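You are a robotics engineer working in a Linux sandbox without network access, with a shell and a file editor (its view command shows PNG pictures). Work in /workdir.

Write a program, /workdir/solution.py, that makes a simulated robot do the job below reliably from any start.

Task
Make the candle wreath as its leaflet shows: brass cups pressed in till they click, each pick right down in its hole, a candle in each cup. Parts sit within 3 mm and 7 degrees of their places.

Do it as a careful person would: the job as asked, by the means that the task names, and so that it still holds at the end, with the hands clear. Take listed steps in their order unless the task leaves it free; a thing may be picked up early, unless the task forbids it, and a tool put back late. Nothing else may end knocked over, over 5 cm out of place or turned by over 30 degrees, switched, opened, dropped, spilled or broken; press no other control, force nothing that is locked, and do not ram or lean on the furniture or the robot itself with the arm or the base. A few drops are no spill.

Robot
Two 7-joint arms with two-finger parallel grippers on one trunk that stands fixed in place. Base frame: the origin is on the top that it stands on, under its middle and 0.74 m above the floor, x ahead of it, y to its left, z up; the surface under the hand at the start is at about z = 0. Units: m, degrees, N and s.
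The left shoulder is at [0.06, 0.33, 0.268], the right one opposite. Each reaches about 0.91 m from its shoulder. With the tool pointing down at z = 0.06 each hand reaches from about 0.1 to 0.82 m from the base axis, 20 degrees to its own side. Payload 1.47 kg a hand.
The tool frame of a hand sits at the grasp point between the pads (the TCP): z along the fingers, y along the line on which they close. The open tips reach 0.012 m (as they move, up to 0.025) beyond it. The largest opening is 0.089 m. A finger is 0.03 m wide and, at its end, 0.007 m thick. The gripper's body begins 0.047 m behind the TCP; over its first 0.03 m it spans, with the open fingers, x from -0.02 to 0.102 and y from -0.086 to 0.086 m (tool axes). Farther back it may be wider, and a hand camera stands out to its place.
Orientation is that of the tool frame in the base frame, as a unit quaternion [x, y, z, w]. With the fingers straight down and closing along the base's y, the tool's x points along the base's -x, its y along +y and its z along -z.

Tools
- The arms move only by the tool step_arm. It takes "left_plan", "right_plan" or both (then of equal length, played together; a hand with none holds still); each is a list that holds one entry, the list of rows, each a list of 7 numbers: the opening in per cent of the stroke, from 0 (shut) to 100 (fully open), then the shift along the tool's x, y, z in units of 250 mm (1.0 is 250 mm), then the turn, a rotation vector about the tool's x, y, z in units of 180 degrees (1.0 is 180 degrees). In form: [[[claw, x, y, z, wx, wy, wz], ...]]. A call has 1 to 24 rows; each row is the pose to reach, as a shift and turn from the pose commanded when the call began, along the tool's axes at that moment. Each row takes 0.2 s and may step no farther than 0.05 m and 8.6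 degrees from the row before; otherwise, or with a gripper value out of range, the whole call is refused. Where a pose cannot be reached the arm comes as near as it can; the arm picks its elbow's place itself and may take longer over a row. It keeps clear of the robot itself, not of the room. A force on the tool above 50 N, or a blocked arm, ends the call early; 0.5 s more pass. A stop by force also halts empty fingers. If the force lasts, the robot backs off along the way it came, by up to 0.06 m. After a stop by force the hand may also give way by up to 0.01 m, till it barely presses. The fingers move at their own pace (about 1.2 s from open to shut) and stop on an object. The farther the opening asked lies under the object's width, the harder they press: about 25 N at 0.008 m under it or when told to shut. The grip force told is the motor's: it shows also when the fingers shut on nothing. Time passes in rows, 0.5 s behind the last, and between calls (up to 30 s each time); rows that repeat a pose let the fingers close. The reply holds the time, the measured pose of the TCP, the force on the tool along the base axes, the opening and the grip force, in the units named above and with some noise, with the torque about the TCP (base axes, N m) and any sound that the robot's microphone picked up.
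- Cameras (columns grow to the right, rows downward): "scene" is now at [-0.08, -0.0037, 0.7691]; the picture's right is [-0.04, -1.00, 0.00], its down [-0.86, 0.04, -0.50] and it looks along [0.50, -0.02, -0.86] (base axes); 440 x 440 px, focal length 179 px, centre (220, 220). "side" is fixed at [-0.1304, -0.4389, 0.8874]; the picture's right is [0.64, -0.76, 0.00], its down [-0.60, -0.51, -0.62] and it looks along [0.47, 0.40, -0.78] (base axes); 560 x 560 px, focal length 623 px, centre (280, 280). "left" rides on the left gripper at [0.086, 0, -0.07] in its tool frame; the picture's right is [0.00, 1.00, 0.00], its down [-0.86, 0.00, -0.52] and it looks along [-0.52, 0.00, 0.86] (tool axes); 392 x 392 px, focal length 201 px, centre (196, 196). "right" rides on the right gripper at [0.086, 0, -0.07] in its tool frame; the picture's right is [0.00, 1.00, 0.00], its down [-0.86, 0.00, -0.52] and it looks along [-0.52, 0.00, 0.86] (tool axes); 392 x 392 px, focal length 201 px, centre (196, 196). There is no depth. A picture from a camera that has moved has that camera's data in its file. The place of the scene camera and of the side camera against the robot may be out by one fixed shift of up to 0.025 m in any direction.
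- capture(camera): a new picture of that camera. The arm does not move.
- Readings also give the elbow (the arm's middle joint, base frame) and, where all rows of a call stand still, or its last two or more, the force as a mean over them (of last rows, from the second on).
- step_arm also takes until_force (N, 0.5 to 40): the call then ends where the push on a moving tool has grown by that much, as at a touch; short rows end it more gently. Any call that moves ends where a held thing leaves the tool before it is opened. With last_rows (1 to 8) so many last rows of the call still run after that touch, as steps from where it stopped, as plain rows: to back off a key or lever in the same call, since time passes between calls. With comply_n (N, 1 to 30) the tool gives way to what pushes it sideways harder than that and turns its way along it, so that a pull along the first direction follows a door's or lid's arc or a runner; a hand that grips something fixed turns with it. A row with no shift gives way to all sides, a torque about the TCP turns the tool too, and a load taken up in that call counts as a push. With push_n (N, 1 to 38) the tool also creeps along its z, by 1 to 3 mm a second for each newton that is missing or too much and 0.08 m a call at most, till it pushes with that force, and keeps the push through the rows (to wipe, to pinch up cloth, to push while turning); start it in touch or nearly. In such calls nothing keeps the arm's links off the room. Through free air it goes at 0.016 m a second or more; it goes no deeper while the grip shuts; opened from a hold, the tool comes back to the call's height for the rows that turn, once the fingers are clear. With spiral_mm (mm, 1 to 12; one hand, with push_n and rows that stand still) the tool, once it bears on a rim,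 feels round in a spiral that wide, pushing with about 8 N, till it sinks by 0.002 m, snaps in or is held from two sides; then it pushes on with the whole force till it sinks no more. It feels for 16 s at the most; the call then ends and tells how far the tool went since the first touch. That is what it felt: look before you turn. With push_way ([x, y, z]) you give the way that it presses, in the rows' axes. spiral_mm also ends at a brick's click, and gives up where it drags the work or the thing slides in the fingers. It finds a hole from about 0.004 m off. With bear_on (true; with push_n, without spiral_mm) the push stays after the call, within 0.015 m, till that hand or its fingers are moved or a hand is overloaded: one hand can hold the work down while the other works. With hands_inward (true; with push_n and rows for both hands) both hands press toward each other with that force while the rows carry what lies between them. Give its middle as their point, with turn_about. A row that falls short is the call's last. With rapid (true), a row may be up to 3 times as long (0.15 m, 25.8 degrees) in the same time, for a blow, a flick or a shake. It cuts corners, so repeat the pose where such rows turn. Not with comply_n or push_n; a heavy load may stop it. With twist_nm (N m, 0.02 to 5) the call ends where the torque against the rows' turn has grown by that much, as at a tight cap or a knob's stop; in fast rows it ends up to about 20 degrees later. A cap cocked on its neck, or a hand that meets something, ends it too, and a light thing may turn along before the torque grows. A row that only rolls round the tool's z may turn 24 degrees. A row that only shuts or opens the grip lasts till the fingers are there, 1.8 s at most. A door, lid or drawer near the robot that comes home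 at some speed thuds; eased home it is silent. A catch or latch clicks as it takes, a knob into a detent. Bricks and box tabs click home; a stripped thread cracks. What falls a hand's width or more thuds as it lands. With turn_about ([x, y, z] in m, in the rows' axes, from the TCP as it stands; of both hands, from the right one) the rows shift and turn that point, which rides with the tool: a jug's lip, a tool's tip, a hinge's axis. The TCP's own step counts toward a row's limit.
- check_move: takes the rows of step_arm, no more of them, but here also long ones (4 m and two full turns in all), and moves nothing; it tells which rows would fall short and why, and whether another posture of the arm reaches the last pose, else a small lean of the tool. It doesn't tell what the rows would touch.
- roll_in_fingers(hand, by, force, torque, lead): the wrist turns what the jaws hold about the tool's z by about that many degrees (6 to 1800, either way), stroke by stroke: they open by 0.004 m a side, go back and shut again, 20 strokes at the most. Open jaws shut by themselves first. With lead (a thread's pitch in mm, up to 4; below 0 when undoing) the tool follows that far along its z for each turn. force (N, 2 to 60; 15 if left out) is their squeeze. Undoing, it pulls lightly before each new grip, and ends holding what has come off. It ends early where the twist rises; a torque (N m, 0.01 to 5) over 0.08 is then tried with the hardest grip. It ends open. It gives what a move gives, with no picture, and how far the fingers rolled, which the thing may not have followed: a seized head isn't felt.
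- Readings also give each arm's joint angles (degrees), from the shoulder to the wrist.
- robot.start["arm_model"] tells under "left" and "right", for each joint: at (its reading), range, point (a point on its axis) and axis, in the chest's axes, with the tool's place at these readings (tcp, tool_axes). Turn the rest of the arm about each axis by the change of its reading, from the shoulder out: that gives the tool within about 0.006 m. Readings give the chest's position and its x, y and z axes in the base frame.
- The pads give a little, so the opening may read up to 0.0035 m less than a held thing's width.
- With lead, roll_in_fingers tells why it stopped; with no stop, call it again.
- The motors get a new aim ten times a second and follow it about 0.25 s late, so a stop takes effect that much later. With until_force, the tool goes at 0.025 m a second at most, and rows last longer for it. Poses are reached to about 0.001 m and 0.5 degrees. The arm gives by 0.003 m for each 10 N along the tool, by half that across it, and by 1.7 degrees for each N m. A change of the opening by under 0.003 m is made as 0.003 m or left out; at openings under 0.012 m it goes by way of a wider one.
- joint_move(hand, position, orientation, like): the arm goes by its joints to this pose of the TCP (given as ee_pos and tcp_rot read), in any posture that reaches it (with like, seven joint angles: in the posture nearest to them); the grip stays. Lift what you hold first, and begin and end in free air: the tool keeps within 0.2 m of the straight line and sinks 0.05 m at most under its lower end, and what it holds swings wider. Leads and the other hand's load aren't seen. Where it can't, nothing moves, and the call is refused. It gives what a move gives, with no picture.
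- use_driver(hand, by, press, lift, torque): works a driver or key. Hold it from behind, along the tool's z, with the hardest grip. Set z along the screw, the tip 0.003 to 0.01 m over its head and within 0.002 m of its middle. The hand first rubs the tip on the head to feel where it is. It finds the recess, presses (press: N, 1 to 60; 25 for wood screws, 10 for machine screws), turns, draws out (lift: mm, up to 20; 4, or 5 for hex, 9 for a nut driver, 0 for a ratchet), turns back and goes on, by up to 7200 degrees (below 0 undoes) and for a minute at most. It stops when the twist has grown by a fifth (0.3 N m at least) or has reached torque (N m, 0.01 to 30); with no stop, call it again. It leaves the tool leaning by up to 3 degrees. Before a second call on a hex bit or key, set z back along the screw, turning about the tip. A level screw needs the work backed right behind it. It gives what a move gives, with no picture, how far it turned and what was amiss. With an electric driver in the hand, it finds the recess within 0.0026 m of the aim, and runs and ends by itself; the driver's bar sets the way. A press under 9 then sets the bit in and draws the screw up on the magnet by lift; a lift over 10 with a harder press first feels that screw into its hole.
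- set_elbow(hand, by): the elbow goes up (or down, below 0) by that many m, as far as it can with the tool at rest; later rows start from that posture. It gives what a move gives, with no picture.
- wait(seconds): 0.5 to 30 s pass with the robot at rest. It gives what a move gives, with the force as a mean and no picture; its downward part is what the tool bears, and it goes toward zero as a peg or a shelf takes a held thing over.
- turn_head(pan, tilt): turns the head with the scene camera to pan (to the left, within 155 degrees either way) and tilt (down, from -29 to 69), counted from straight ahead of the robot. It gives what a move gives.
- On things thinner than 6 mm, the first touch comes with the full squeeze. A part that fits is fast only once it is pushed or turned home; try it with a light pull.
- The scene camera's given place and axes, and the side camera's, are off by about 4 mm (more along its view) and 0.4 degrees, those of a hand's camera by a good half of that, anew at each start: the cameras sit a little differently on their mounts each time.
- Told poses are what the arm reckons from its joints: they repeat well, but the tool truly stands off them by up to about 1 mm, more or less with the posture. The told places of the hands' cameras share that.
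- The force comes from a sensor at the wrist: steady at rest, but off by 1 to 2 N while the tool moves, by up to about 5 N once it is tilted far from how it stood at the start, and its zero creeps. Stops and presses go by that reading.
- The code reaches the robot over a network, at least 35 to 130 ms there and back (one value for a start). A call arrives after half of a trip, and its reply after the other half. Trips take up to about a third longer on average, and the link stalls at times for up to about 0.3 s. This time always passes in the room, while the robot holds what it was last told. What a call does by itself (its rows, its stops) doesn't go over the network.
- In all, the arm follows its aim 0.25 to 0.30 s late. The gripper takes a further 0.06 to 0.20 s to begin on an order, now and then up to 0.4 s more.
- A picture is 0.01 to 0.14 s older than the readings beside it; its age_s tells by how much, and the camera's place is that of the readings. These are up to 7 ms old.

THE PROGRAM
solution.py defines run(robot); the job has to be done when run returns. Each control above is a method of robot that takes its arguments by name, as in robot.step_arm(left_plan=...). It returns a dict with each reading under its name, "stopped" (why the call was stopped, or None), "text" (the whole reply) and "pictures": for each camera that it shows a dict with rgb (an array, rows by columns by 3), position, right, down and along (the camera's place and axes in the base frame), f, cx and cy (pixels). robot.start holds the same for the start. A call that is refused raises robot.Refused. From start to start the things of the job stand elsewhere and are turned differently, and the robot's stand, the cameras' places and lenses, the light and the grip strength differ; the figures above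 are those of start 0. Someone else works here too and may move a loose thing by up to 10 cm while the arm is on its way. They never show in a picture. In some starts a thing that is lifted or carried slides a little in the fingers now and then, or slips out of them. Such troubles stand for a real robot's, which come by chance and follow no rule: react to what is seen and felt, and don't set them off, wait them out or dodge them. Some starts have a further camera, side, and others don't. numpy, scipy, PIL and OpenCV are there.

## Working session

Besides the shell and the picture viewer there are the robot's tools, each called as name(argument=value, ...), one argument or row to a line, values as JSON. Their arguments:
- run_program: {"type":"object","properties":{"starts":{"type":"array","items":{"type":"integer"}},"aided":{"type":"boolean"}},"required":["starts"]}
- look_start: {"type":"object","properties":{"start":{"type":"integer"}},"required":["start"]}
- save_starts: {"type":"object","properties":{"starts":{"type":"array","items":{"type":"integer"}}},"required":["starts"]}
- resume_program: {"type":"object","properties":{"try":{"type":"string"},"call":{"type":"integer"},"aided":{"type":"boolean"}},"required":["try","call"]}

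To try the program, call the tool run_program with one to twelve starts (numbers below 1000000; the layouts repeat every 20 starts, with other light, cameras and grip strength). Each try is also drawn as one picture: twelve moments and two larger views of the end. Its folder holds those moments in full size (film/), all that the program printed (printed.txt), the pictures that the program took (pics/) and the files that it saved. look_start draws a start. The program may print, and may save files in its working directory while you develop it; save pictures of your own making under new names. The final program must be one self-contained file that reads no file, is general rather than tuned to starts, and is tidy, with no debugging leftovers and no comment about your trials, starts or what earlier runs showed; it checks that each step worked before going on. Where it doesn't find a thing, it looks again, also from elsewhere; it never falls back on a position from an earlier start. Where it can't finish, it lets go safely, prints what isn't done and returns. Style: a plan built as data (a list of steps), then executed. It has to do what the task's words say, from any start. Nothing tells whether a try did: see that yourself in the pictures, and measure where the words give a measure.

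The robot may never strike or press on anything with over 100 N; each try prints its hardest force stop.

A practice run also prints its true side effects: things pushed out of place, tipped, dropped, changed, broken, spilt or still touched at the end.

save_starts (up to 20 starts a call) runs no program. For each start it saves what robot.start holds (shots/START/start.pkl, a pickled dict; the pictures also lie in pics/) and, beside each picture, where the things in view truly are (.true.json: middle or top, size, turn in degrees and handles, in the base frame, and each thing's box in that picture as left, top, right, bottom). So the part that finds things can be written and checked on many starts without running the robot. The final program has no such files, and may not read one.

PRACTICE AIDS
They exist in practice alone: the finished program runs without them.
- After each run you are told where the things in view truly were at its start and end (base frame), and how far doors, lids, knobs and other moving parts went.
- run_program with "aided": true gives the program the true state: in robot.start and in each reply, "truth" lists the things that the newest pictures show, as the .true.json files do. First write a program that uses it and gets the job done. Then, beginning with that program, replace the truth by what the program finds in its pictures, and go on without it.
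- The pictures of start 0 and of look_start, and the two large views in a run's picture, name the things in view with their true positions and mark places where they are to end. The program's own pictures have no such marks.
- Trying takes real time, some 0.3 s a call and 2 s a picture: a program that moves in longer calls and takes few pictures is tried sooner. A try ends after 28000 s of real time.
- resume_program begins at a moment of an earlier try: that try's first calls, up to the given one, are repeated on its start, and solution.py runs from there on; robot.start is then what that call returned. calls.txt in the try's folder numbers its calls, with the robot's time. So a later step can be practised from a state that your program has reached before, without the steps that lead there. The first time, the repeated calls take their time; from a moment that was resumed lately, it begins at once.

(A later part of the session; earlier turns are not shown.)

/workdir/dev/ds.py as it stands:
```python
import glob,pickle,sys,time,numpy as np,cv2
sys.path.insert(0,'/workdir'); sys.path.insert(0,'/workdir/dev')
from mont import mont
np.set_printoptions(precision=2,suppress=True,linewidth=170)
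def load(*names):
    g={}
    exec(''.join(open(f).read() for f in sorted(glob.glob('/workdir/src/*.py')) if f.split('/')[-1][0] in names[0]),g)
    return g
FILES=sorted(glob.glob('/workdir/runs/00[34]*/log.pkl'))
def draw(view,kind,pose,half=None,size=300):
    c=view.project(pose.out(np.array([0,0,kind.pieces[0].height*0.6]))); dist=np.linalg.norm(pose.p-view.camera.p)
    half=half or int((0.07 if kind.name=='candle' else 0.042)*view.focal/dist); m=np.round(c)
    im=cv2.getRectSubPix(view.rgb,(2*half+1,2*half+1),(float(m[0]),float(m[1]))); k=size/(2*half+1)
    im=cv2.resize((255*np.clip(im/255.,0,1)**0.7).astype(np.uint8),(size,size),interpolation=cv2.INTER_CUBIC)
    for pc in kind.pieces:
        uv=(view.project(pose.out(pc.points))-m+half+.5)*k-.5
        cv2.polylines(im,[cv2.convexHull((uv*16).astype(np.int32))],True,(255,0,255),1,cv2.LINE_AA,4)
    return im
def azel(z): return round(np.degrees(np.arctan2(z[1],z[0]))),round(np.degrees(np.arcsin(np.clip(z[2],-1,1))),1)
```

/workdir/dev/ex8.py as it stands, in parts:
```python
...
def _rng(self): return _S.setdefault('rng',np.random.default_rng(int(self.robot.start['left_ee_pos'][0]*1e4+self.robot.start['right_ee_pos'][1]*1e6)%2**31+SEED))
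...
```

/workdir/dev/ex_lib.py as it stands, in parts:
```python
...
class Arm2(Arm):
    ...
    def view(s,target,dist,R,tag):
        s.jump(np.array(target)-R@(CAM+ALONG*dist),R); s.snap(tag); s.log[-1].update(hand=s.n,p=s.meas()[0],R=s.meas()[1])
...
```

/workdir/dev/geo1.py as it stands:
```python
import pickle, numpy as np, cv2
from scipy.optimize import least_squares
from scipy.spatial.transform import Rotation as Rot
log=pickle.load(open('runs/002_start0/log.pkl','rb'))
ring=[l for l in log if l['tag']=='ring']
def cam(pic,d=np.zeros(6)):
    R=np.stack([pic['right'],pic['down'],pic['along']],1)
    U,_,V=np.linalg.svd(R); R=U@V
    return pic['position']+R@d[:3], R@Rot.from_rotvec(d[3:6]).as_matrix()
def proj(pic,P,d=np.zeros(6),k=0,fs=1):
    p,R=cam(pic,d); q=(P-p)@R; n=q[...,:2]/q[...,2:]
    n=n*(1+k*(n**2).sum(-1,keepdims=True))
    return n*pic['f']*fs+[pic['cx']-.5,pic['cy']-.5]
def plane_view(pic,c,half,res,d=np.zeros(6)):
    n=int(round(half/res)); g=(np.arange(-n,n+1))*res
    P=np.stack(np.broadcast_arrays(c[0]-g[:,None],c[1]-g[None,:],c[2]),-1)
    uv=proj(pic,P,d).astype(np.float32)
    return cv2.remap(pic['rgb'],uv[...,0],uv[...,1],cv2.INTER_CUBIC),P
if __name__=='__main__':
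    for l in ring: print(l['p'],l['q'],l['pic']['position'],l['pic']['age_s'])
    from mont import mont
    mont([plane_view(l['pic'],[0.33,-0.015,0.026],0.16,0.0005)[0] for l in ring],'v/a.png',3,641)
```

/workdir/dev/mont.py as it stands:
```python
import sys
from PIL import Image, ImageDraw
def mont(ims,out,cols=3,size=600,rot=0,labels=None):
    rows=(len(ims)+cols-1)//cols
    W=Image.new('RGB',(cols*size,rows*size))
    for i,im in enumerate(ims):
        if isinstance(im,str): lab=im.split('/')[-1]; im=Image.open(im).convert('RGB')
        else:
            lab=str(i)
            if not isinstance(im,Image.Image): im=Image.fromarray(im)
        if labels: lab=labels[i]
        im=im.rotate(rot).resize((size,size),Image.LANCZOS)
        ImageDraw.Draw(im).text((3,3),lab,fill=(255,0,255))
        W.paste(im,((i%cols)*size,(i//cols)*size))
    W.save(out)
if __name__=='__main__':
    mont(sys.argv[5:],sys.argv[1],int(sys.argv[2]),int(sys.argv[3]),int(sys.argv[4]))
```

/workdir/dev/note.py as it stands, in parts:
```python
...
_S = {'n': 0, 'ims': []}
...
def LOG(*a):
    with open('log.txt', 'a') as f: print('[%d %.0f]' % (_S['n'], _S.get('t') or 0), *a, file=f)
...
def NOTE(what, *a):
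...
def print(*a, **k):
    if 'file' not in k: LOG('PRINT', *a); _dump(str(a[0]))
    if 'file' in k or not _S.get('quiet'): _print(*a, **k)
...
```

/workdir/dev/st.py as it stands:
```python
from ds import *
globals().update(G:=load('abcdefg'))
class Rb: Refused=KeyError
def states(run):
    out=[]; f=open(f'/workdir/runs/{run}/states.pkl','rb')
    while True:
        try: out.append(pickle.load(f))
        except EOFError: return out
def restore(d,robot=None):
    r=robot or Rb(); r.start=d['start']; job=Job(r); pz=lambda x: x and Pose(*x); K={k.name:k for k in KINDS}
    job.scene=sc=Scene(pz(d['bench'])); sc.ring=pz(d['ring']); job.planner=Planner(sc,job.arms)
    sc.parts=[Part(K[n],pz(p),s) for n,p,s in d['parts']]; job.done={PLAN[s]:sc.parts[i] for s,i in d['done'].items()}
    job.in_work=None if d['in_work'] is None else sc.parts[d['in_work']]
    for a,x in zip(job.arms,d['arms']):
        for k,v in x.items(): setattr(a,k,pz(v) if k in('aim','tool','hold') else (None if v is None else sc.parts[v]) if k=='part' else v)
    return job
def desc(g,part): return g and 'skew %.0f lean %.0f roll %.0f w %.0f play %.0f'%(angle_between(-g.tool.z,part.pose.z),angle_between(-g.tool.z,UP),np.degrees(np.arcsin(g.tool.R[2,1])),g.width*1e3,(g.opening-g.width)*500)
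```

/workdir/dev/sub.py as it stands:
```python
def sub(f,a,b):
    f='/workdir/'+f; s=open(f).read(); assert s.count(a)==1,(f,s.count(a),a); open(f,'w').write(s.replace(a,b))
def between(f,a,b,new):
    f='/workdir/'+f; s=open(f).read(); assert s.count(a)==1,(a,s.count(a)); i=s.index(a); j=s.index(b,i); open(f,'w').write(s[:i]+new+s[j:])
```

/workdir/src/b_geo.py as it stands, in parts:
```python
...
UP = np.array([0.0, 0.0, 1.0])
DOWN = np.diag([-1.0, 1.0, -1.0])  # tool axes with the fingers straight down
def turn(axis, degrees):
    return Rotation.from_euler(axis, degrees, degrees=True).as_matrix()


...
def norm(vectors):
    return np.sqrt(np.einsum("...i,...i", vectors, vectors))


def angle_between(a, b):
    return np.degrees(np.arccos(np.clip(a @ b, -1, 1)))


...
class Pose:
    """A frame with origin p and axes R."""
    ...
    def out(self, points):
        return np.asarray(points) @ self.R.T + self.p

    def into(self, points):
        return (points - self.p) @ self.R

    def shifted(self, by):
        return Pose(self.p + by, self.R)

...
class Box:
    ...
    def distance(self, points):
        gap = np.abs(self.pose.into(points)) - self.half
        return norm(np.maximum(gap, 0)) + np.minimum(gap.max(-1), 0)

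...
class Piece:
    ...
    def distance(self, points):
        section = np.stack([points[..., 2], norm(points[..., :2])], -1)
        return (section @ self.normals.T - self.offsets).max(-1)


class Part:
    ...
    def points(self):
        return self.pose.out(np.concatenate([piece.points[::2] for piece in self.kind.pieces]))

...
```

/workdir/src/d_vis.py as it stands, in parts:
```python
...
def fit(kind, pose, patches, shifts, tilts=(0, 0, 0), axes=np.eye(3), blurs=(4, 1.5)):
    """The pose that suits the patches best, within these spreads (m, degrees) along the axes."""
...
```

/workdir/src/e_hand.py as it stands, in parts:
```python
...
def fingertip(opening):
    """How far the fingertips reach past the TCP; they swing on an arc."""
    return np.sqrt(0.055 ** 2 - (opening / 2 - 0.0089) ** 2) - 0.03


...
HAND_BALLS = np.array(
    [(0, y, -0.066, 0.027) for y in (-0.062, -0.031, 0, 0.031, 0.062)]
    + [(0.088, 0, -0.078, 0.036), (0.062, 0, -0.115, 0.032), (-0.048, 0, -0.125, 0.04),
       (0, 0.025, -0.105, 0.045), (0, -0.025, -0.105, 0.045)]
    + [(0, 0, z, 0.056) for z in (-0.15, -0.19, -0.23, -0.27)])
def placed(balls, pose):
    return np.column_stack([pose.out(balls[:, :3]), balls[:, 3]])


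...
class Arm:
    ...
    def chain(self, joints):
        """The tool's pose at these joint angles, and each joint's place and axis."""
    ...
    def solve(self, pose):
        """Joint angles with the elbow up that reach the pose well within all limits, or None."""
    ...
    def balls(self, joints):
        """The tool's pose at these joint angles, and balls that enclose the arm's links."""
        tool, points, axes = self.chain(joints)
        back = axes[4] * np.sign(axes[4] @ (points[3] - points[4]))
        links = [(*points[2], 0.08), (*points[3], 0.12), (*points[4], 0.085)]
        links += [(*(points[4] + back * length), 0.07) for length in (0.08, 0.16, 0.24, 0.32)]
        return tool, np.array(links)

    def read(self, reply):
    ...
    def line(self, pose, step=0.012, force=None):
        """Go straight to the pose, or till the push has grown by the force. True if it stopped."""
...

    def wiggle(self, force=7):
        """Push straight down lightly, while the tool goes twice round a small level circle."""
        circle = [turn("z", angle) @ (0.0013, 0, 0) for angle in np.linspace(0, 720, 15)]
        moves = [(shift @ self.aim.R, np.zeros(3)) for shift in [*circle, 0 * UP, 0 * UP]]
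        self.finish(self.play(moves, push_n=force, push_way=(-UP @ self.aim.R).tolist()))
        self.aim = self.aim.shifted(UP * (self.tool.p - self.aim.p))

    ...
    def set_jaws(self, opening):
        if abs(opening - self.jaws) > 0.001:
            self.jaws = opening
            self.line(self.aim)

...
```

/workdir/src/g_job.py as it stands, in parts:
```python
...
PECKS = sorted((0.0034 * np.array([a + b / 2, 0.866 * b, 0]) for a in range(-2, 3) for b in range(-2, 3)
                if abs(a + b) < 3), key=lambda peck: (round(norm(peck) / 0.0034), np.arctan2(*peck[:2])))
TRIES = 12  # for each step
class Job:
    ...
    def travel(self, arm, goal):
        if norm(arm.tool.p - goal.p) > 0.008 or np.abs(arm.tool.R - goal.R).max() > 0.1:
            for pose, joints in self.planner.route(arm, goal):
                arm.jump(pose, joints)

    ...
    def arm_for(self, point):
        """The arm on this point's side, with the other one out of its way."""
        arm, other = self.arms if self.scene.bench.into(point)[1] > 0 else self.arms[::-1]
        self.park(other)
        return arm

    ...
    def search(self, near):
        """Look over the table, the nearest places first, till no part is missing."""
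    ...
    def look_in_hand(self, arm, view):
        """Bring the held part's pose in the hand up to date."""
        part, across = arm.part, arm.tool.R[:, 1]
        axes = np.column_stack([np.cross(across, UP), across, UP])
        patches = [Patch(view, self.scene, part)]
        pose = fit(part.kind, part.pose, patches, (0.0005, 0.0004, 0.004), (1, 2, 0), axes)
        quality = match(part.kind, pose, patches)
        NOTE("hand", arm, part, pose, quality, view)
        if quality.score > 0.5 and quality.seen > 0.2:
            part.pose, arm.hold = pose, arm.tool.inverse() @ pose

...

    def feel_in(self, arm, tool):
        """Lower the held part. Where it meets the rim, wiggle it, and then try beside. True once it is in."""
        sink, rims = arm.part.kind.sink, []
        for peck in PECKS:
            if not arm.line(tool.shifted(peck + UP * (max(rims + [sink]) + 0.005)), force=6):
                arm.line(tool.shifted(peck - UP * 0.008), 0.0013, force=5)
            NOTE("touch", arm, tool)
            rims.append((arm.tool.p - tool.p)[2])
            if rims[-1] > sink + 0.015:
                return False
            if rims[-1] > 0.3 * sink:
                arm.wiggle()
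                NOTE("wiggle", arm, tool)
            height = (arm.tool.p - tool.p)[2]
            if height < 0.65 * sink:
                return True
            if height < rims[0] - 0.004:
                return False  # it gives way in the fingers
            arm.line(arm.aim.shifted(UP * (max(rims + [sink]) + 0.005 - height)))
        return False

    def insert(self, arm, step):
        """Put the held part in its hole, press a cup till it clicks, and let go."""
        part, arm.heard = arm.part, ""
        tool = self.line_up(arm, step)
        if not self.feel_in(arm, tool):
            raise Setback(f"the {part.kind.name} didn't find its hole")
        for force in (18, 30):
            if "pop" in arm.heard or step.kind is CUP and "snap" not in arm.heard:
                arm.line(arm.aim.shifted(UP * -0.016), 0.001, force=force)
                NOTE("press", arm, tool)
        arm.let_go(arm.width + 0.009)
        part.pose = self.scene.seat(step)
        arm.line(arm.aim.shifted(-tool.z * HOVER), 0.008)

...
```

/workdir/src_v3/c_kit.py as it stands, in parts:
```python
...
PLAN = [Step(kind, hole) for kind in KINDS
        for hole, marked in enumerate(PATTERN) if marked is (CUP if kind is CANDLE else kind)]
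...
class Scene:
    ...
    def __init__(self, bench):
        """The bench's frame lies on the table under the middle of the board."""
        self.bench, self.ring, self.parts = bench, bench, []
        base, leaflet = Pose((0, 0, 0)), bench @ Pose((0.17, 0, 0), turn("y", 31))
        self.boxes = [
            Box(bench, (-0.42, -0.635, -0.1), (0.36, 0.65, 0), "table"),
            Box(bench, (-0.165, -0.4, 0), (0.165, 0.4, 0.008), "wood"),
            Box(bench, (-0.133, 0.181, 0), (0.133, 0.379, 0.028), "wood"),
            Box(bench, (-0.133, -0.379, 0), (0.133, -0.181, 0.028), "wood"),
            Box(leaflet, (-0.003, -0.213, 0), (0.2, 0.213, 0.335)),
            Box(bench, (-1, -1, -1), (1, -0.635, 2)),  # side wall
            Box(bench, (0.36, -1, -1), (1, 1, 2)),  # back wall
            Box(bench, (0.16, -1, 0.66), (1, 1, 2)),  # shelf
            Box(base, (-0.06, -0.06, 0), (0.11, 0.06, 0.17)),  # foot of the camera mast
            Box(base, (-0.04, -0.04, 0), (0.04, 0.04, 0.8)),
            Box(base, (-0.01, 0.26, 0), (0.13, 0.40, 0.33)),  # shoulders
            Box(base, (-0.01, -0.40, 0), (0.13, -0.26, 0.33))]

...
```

View /workdir/runs/014_start31/film.png

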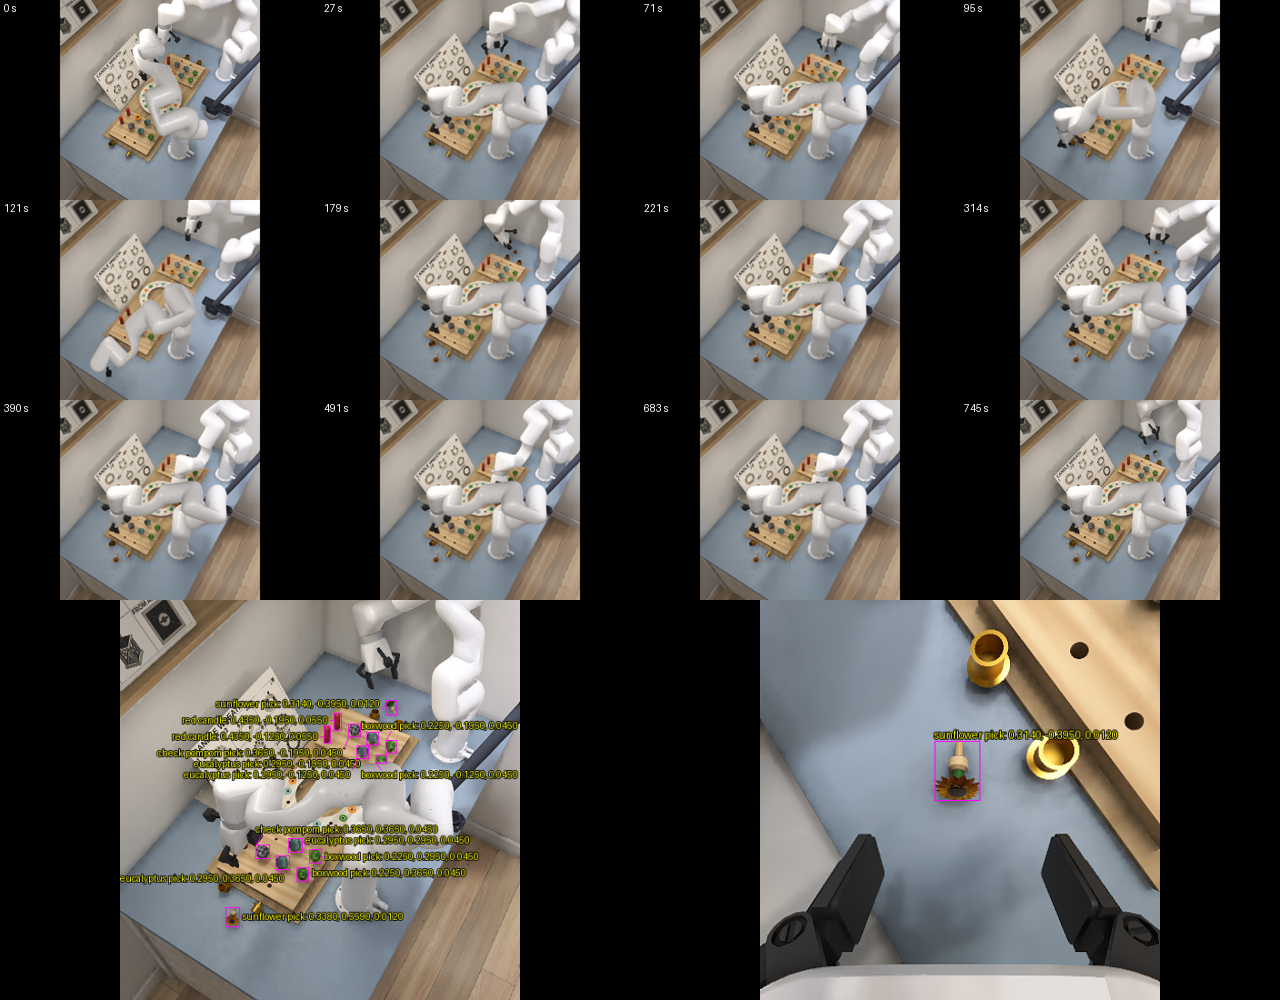

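```bash
cd /workdir; grep -h -B3 -A3 "blocked" runs/012_start35/moves.txt | cut -c1-200; grep -B3 -A4 "blocked" runs/012_start35/log.txt | cut -c1-200; grep -h "got" runs/01[234]*/moves.txt | awk -F'[][]' '{split($4,a," "); print int(a[4]/2)*2}' | sort -n | uniq -c | tail -8; python - <<'E'
import pickle
d=pickle.load(open('/workdir/shots/0/start.pkl','rb')); print(d['arm_model']['right']['range'])
E
grep -h "^\[[0-9 ]*\] jump" runs/01[234]*/moves.txt | wc -l; grep -h "refused" runs/01[34]*/moves.txt | cut -c1-200 | head
```

```text
[235 441] pick loose (-37.9 -431.2 19.0) moved (0.1 0.3 -0.1) 0.86 0.88 
[238 447] grip right opening 0.0293 skew 90 lean 13 F [0.0, 0.2, 0.5]
[243 462] lay (5.2 -498.4 12.4) az119 el44.0 off -1.1 lean 54 F [0.8, 0.0, 0.6]
[245 466]    ! step_arm None heard None stopped stopped in row 10 (right hand): the arm was blocked (forearm on something outside); the commanded pose is now 
[252 476] examine brass cup (7.9 -498.8 10.6) az107 el42.3 0.92 0.97 
[252 476] == step 3 brass cup 14
[255 482] pick loose (7.6 -498.5 10.5) moved (-0.2 0.2 -0.1) 0.93 0.96 
[258 488] grip right opening 0.0288 skew 0 lean 48 F [-1.2, 0.2, 1.0]
    202 158
    221 160
    233 162
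    258 164
    161 166
     43 168
      3 170
      4 172
[[-175.0, 175.0], [-116.0, 118.0], [-175.0, 175.0], [-3.0, 181.0], [-175.0, 175.0], [-95.0, 178.0], [-175.0, 175.0]]
7736
```

```bash
cd /workdir; export OMP_NUM_THREADS=1; grep -n "^\[24[0-7] \|^\[239 " runs/012_start35/moves.txt | cut -c1-200; cat > dev/t44.py <<'E'
from st import *
d=[d for d in states('014_start31') if 'stopped on its way' in d['tag']][0]; job=restore(d); arm=job.arms[1]; sc=job.scene
print('bench',sc.bench.p,'joints',np.degrees(arm.joints))
goal=np.radians([-15,-25,0,164,0,40,-75])
for f in (0,0.05,0.1,0.2,0.4):
    q=arm.joints+f*(goal-arm.joints); tool,links=arm.balls(q); B=np.vstack([links,placed(HAND_BALLS,tool)])
    D=np.array([b.distance(B[:,:3])-B[:,3] for b in sc.boxes]); i,j=np.unravel_index(D.argmin(),D.shape)
    print(f,'box',i,'ball',j,B[j].round(3),D.min().round(3),'links',D[:,:7].min(0).round(3),D[:,:7].argmin(0))
print(arm.chain(arm.joints)[1].round(3))
E
python dev/t44.py; ls runs/014_start31/film runs/012_start35/film; cat dev/room.py | head -30
```

```text
195:[240 450] jump right to (382.3 -430.1 92.9) like [-13  14  -3 124  -3  76 -79] [0.8088, 0.5131, -0.214, -0.1918]
196:[240 450]    got (382.5 -430.4 92.9) [-14  14  -1 124  -3  76 -78] 
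197:[241 453] jump right to (391.2 -455.0 88.9) like [ -19   34    0  100   -3   99 -152] [0.3465, 0.822, -0.0567, -0.4483]
198:[241 453]    got (391.6 -455.6 88.4) [ -20   34    2  100   -3   99 -152] 
199:[247 467] jump right to (378.3 -451.4 101.1) like [ -21  -12    0  153    0   39 -129] [0.5878, 0.809, 0.0, 0.0]
200:[247 467]    got (377.9 -451.7 101.1) [ -21  -12    0  153    0   39 -129] 
bench [0.33 0.09 0.  ] joints [ -18.3   12.2   -0.3  125.5    3.5   75.5 -165.4]
0 box 5 ball 2 [ 0.44 -0.46  0.34  0.09] 0.007 links [0.12 0.06 0.01 0.04 0.06 0.07 0.09] [5 5 5 5 5 5 5]
0.05 box 5 ball 2 [ 0.43 -0.45  0.34  0.09] 0.011 links [0.12 0.07 0.01 0.04 0.06 0.08 0.09] [5 5 5 5 5 5 5]
0.1 box 5 ball 2 [ 0.42 -0.45  0.35  0.09] 0.015 links [0.13 0.07 0.01 0.05 0.06 0.08 0.1 ] [5 5 5 5 5 5 5]
0.2 box 5 ball 2 [ 0.41 -0.44  0.35  0.09] 0.023 links [0.13 0.08 0.02 0.06 0.07 0.09 0.1 ] [5 5 5 5 5 5 5]
0.4 box 5 ball 14 [ 0.42 -0.48  0.21  0.04] 0.033 links [0.14 0.09 0.04 0.07 0.09 0.1  0.12] [5 5 5 5 5 5 5]
[[ 0.06 -0.33  0.27]
 [ 0.06 -0.33  0.27]
 [ 0.12 -0.35  0.55]
 [ 0.17 -0.37  0.54]
 [ 0.44 -0.46  0.34]
 [ 0.44 -0.46  0.34]
 [ 0.45 -0.46  0.22]]
runs/012_start35/film:
00_0s.png
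01_56s.png
02_114s.png
03_181s.png
04_283s.png
05_437s.png
06_708s.png
07_874s.png
08_1082s.png
09_1336s.png
10_1645s.png
11_1968s.png

runs/014_start31/film:
00_0s.png
01_27s.png
02_71s.png
03_95s.png
04_121s.png
05_179s.png
06_221s.png
07_314s.png
08_390s.png
09_491s.png
10_683s.png
11_745s.png
import pickle,json,glob,numpy as np,cv2
from geo1 import proj
from mont import mont
def ringc(s):
    th={(t['name'],tuple(t['centre'])) for f in glob.glob(f'shots/{s}/pics/*.true.json') for t in json.load(open(f))['things']}
    c=np.mean([k[1] for k in th if k[0]=='red candle'],0); return np.array([c[0]-0.105,c[1],0])
def line(im,pic,a,b,col,sc):
    P=np.linspace(a,b,60); ok=((P-pic['position'])@pic['along'])>0.05
    uv=(proj(pic,P[ok])+.5)*sc
    if len(uv)>1: cv2.polylines(im,[np.clip(uv,-1e4,1e4).astype(np.int32)],False,col,1)
def box(im,pic,lo,hi,col,sc):
    for ax in range(3):
        o=[i for i in range(3) if i!=ax]
        for u in (lo,hi):
            for v in (lo,hi):
                a=np.array(lo,float); a[o[0]]=u[o[0]]; a[o[1]]=v[o[1]]; b=a.copy(); b[ax]=hi[ax]; line(im,pic,a,b,col,sc)
if __name__=='__main__':
  ims=[]
  for s,c in [(19,'side'),(18,'side'),(17,'side'),(2,'side')]:
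    pic=pickle.load(open(f'shots/{s}/start.pkl','rb'))['pictures'][c]; C=ringc(s); sc=800/pic['rgb'].shape[0]
    im=cv2.resize(pic['rgb'],(800,800))
    box(im,pic,C+[-0.16,-0.39,0],C+[0.16,0.39,0.008],(255,0,0),sc)
    box(im,pic,C+[-0.37,-0.635,0],C+[0.36,0.65,0.0],(0,255,0),sc)
    box(im,pic,C+[0.2,-0.6,0.62],C+[0.4,0.4,0.64],(0,0,255),sc)
    for a,b in [([0.165,-0.17,0],[0.165,0.17,0]),([0.165,0.17,0],[0.32,0.17,0.25]),([0.32,0.17,0.25],[0.32,-0.17,0.25]),([0.165,-0.17,0],[0.32,-0.17,0.25])]: line(im,pic,C+a,C+b,(255,0,255),sc)
    ims.append(im); print(s,C,pic['position']-C)
  mont(ims,'v/a.png',2,800)
```

```bash
cd /workdir; export OMP_NUM_THREADS=1; cat > dev/t45.py <<'E'
from st import *
import glob,re
d=states('012_start35')[3]; job=restore(d); arm=job.arms[1]; sc=job.scene
R=Rotation.from_quat([0.3465, 0.822, -0.0567, -0.4483]).as_matrix(); P=Pose((0.3912,-0.455,0.0378),R)
for back in (0,0.05,0.065,0.075):
    q=arm.solve(P.shifted(-P.z*back)); tool,links=arm.balls(q); B=np.vstack([links,placed(HAND_BALLS,tool)])
    D=sc.boxes[5].distance(B[:,:3])-B[:,3]; print(back,np.degrees(q).round(),'links',(D[:7]*1e3).round(),'hand',(D[7:]*1e3).round().min())
# how near have postures come without trouble
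rows=[]
for f in glob.glob('/workdir/runs/01[234]*/moves.txt'):
    run=f.split('/')[-2]
    try: d=states(run)[-1]
    except Exception: continue
    job=restore(d); arm=job.arms[1]; L=open(f).read().split('\n')
    for a,b in zip(L,L[1:]):
        m=re.search(r'got \(.*?\) \[(.*?)\]',b)
        if m and 'jump right' in a:
            q=np.radians([float(x) for x in m.group(1).split()]); tool,links=arm.balls(q); B=np.vstack([links,placed(HAND_BALLS,tool)])
            D=job.scene.boxes[5].distance(B[:,:3])-B[:,3]
            rows.append((D[:7].min(),D[:7].argmin(),D[7:].min(),run,b[:70]))
for r in sorted(rows)[:14]: print('%.3f %d hand %.3f'%r[:3],*r[3:])
E
python dev/t45.py
```

```text
0 [ -19.   40.    0.  100.   -3.   93. -152.] links [129.  76.  22.  53.  70.  86. 103.] hand 31.0
0.05 [ -19.   44.    0.   88.   -2.  102. -152.] links [126.  74.  12.  45.  64.  83. 102.] hand 21.0
0.065 [ -19.   45.    0.   84.   -2.  105. -152.] links [124.  73.   8.  43.  63.  82. 102.] hand 17.0
0.075 [ -18.   46.    0.   81.   -2.  107. -152.] links [123.  72.   6.  41.  61.  82. 102.] hand 15.0
0.010 2 hand 0.005 012_start33 [223 384]    got (402.8 -501.8 106.7) [-24  10  -2 124  -1  67  -2] 
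0.011 2 hand 0.014 014_start31 [379 743]    got (376.3 -422.6 94.1) [ -18   12    0  126    4   76 -1
0.012 2 hand -0.001 012_start30 [260 477]    got (382.2 -513.9 98.4) [-33  14   1 121   2  73   4] 
0.014 2 hand 0.019 013_start32 [517 965]    got (426.8 -425.6 243.7) [-13   4  -4 109   3  93  12] 
0.016 2 hand 0.018 014_start27 [335 611]    got (422.3 -470.1 98.3) [ -23   22    2  110   -1   82 -1
0.016 1 hand 0.336 013_start31 [284 522]    got (233.9 -124.2 148.4) [ 48 -32  -1 159   4  57  44] 
0.020 2 hand 0.025 014_start31 [372 728]    got (339.0 -408.6 175.1) [  -1   -2  -17  128    3   88 -
0.021 2 hand 0.016 012_start33 [230 395]    got (377.1 -490.0 180.9) [-24  -1  -2 125  -1  78  -2] 
0.022 2 hand 0.024 014_start31 [373 731]    got (338.2 -408.2 81.4) [ -18    8    0  134    4   72 -1
0.023 2 hand 0.035 013_start32 [860 1620]    got (401.5 -409.7 129.7) [-14  20   0 110   0  92   0] 
0.026 2 hand 0.036 012_start35 [241 453]    got (391.6 -455.6 88.4) [ -20   34    2  100   -3   99 -1
0.026 2 hand 0.001 013_start22 [152 280]    got (381.3 -483.9 113.3) [ -27   -7   -4  144   14   49 -
0.026 1 hand 0.234 013_start32 [489 911]    got (278.1 -215.5 149.2) [ 28 -42   0 166   0  56 160] 
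0.027 1 hand 0.373 013_start37 [322 564]    got (232.7 -154.3 183.2) [ 46 -45   0 161   0  64 -87] 
```

```bash
cd /workdir/dev; python - <<'E'
from sub import *
between('src/g_job.py','    def feel_in(self','    def insert(self','''    def feel_in(self, arm, tool):
        """Lower the held part. Where it meets the rim, wiggle it lightly, and firmly for as long as it
        sinks; else try beside. True once it is in."""
        def height():
            return (arm.tool.p - tool.p)[2]

        sink, rims = arm.part.kind.sink, []
        for peck in PECKS:
            if not arm.line(tool.shifted(peck + UP * (max(rims + [sink]) + 0.005)), force=6):
                arm.line(tool.shifted(peck - UP * 0.008), 0.0013, force=5)
            NOTE("touch", arm, tool)
            if height() > sink + 0.015:
                return False
            level = max(height(), rims[-1] if rims else sink)
            rims.append(height())
            for force in (3.5, 7, 7):
                if height() < 0.3 * sink or force > 5 and height() > level - 0.0015:
                    break
                level = height() if force > 5 else level
                arm.wiggle(force)
                NOTE("wiggle", arm, tool)
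            if height() < 0.65 * sink or height() < rims[-1] - 0.65 * sink:
                return True
            if height() < rims[0] - 0.004:
                return False  # it gives way in the fingers
            arm.line(arm.aim.shifted(UP * (max(rims + [sink]) + 0.005 - height())))
        return False

''')
sub('src/e_hand.py','def wiggle(self, force=7):\n        """Push straight down lightly, while','def wiggle(self, force):\n        """Push straight down with this force, while')
sub('src/e_hand.py','(*points[4], 0.085)]','(*points[4], 0.1)]')
sub('src/c_kit.py','(1, -0.635, 2)),  # side wall','(1, -0.625, 2)),  # side wall')
sub('src/g_job.py','''        pose = fit(part.kind, part.pose, patches, (0.0005, 0.0004, 0.004), (1, 2, 0), axes)
''','''        slide = 0.004 if angle_between(view.camera.z, -UP) > 20 else 0  # it doesn't show from straight above
        pose = fit(part.kind, part.pose, patches, (0.0005, 0.0004, slide), (1, 2, 0), axes)
''')
E
cd ..; grep -h "hand moved" -B1 runs/014*/log.txt | grep -A1 "grip" | grep -v "^--" | paste - - | sed 's/.*skew \([0-9]*\) lean.*hand moved/\1/; s/op [0-9.]*//' | sort -n | awk 'NR%2==0' | cut -c1-100
```

```text
18 (0.9 -0.1 2.5) tilt 0.3 0.95 0.26   TRUE-est (-0.4 0.9 0.7) tilt 1
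18 (1.1 0.0 3.2) tilt 0.1 0.64 0.01   TRUE-est (-1.1 -0.2 2.1) tilt 2
18 (1.7 -0.0 5.0) tilt 0.4 0.85 0.13   TRUE-est (-2.4 0.1 2.8) tilt 1
18 (2.1 0.0 6.1) tilt 0.3 0.89 0.06   TRUE-est (-0.5 -0.3 1.6) tilt 1
23 (1.1 -0.0 1.9) tilt 0.2 0.95 0.85   TRUE-est (0.3 -1.0 1.1) tilt 1
25 (0.4 -0.4 0.5) tilt 1.0 0.90 0.88   TRUE-est (0.1 1.0 -0.5) tilt 2
30 (0.0 0.0 0.0) tilt 0.0 0.00 0.00   TRUE-est (-2.0 -0.3 -0.8) tilt 1
30 (0.5 -0.1 0.8) tilt 0.6 0.11 0.00   TRUE-est (1.0 -0.7 -1.4) tilt 4
30 (2.5 0.1 -4.5) tilt 0.0 0.98 0.76   TRUE-est (-1.7 0.0 -6.9) tilt 2
36 (-0.5 0.0 -0.6) tilt 0.1 0.00 0.00   TRUE-est (-1.6 0.1 -2.6) tilt 2
36 (-1.2 0.1 -1.7) tilt 0.7 0.00 0.00   TRUE-est (-0.1 0.7 0.1) tilt 1
36 (0.0 0.0 0.0) tilt 0.0 0.00 0.00   TRUE-est (-1.5 -0.5 -2.0) tilt 1
36 (0.0 0.0 0.0) tilt 0.0 0.00 0.00   TRUE-est (0.3 -0.1 -2.1) tilt 0
36 (0.2 -0.4 0.1) tilt 1.6 0.00 0.00   TRUE-est (0.7 -0.5 -1.3) tilt 1
36 (1.1 0.1 1.5) tilt 0.7 0.52 0.01   TRUE-est (-0.2 -0.3 0.4) tilt 4
36 (2.9 -0.2 -4.8) tilt 0.1 0.97 0.69   TRUE-est (-0.8 -0.8 -6.4) tilt 1
36 (3.7 -0.3 -4.7) tilt 0.2 0.97 0.76   TRUE-est (0.4 1.1 -6.1) tilt 2
42 (-0.1 -0.2 -0.2) tilt 0.5 0.00 0.00   TRUE-est (0.2 0.1 -1.1) tilt 2
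42 (1.3 0.1 1.5) tilt 0.6 0.00 0.00   TRUE-est (1.5 0.1 1.4) tilt 3
42 (1.5 -0.1 1.6) tilt 0.9 0.00 0.00   TRUE-est (-0.4 -0.8 1.3) tilt 2
42 (1.8 -0.2 1.9) tilt 0.8 0.00 0.00   TRUE-est (-2.3 1.1 -0.6) tilt 2
42 (2.6 -0.3 -2.9) tilt 0.2 0.96 0.68   TRUE-est (-0.3 -1.3 -6.5) tilt 1
42 (3.9 -0.2 -4.2) tilt 0.3 0.96 0.72   TRUE-est (-1.0 -0.1 -7.8) tilt 3
```

```bash
cd /workdir/dev; python - <<'E'
from sub import *
sub('src/g_job.py','''        slide = 0.004 if angle_between(view.camera.z, -UP) > 20 else 0  # it doesn't show from straight above
''','''        sight = view.camera.p - part.centre
        slide = 0.004 if angle_between(sight / norm(sight), UP) > 28 else 0  # it doesn't show from above
''')
s=open('ex8.py').read()
s=s[:s.index('SEED=1')]+'''
_attempt=Job.attempt
def _push(self,step):
    rng=_rng(self); when=_S.setdefault('when',[int(rng.integers(0,5)),int(rng.integers(5,16))])
    if PLAN.index(step) in when and not self.in_work and not any(p.state in('loose','unsure') and abs(self.scene.bench.into(p.centre)[1])<0.19 for p in self.scene.parts):
        when.remove(PLAN.index(step)); ring=self.scene.ring; off=self.scene.bench.into(ring.p)
        way=rng.choice([180,135,225,90,270]) if norm(off)<0.012 else np.degrees(np.arctan2(-off[1],-off[0]))
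        far=rng.uniform(0.018,0.035) if norm(off)<0.012 else norm(off)
        arm=self.arm_for(self.scene.bench.out((0,0.1,0))); W=turn('z',way); side=rng.uniform(-0.035,0.035); edge=np.sqrt(0.085**2-(abs(side)+0.007)**2)-0.015
        for flip in (0,180):
            P=Pose(ring.p+W@(edge-0.012,side,0.022+fingertip(0)),turn('z',way+flip)@DOWN)
            if arm.solve(P) is not None and arm.solve(P.shifted(UP*0.1)) is not None and arm.solve(P.shifted(W@(0.05,0,0))) is not None:
                arm.set_jaws(0); self.travel(arm,P.shifted(UP*0.1)); arm.line(P,force=8); arm.line(P.shifted(W@(0.012+far,0,0)),0.003,force=15)
                arm.line(arm.aim.shifted(W@(-0.012,0,0))); arm.line(arm.aim.shifted(UP*0.1)); arm.set_jaws(0.05); LOG('PUSH way %.0f far %.0f'%(way,far*1e3)); break
    _attempt(self,step)
Job.attempt=_push
SEED=2; PSHALLOW=0.0; PSPOIL=0.05; PDROP=dict(brass=0.2,boxwood=0.15,eucalyptus=0.15,sunflower=0.4,pompom=0.3,candle=0.25); TRIES=8
'''
open('ex10.py','w').write(s)
E
cd ..; ./build.sh dev/ex10.py
```

```text
1615 solution.py
```

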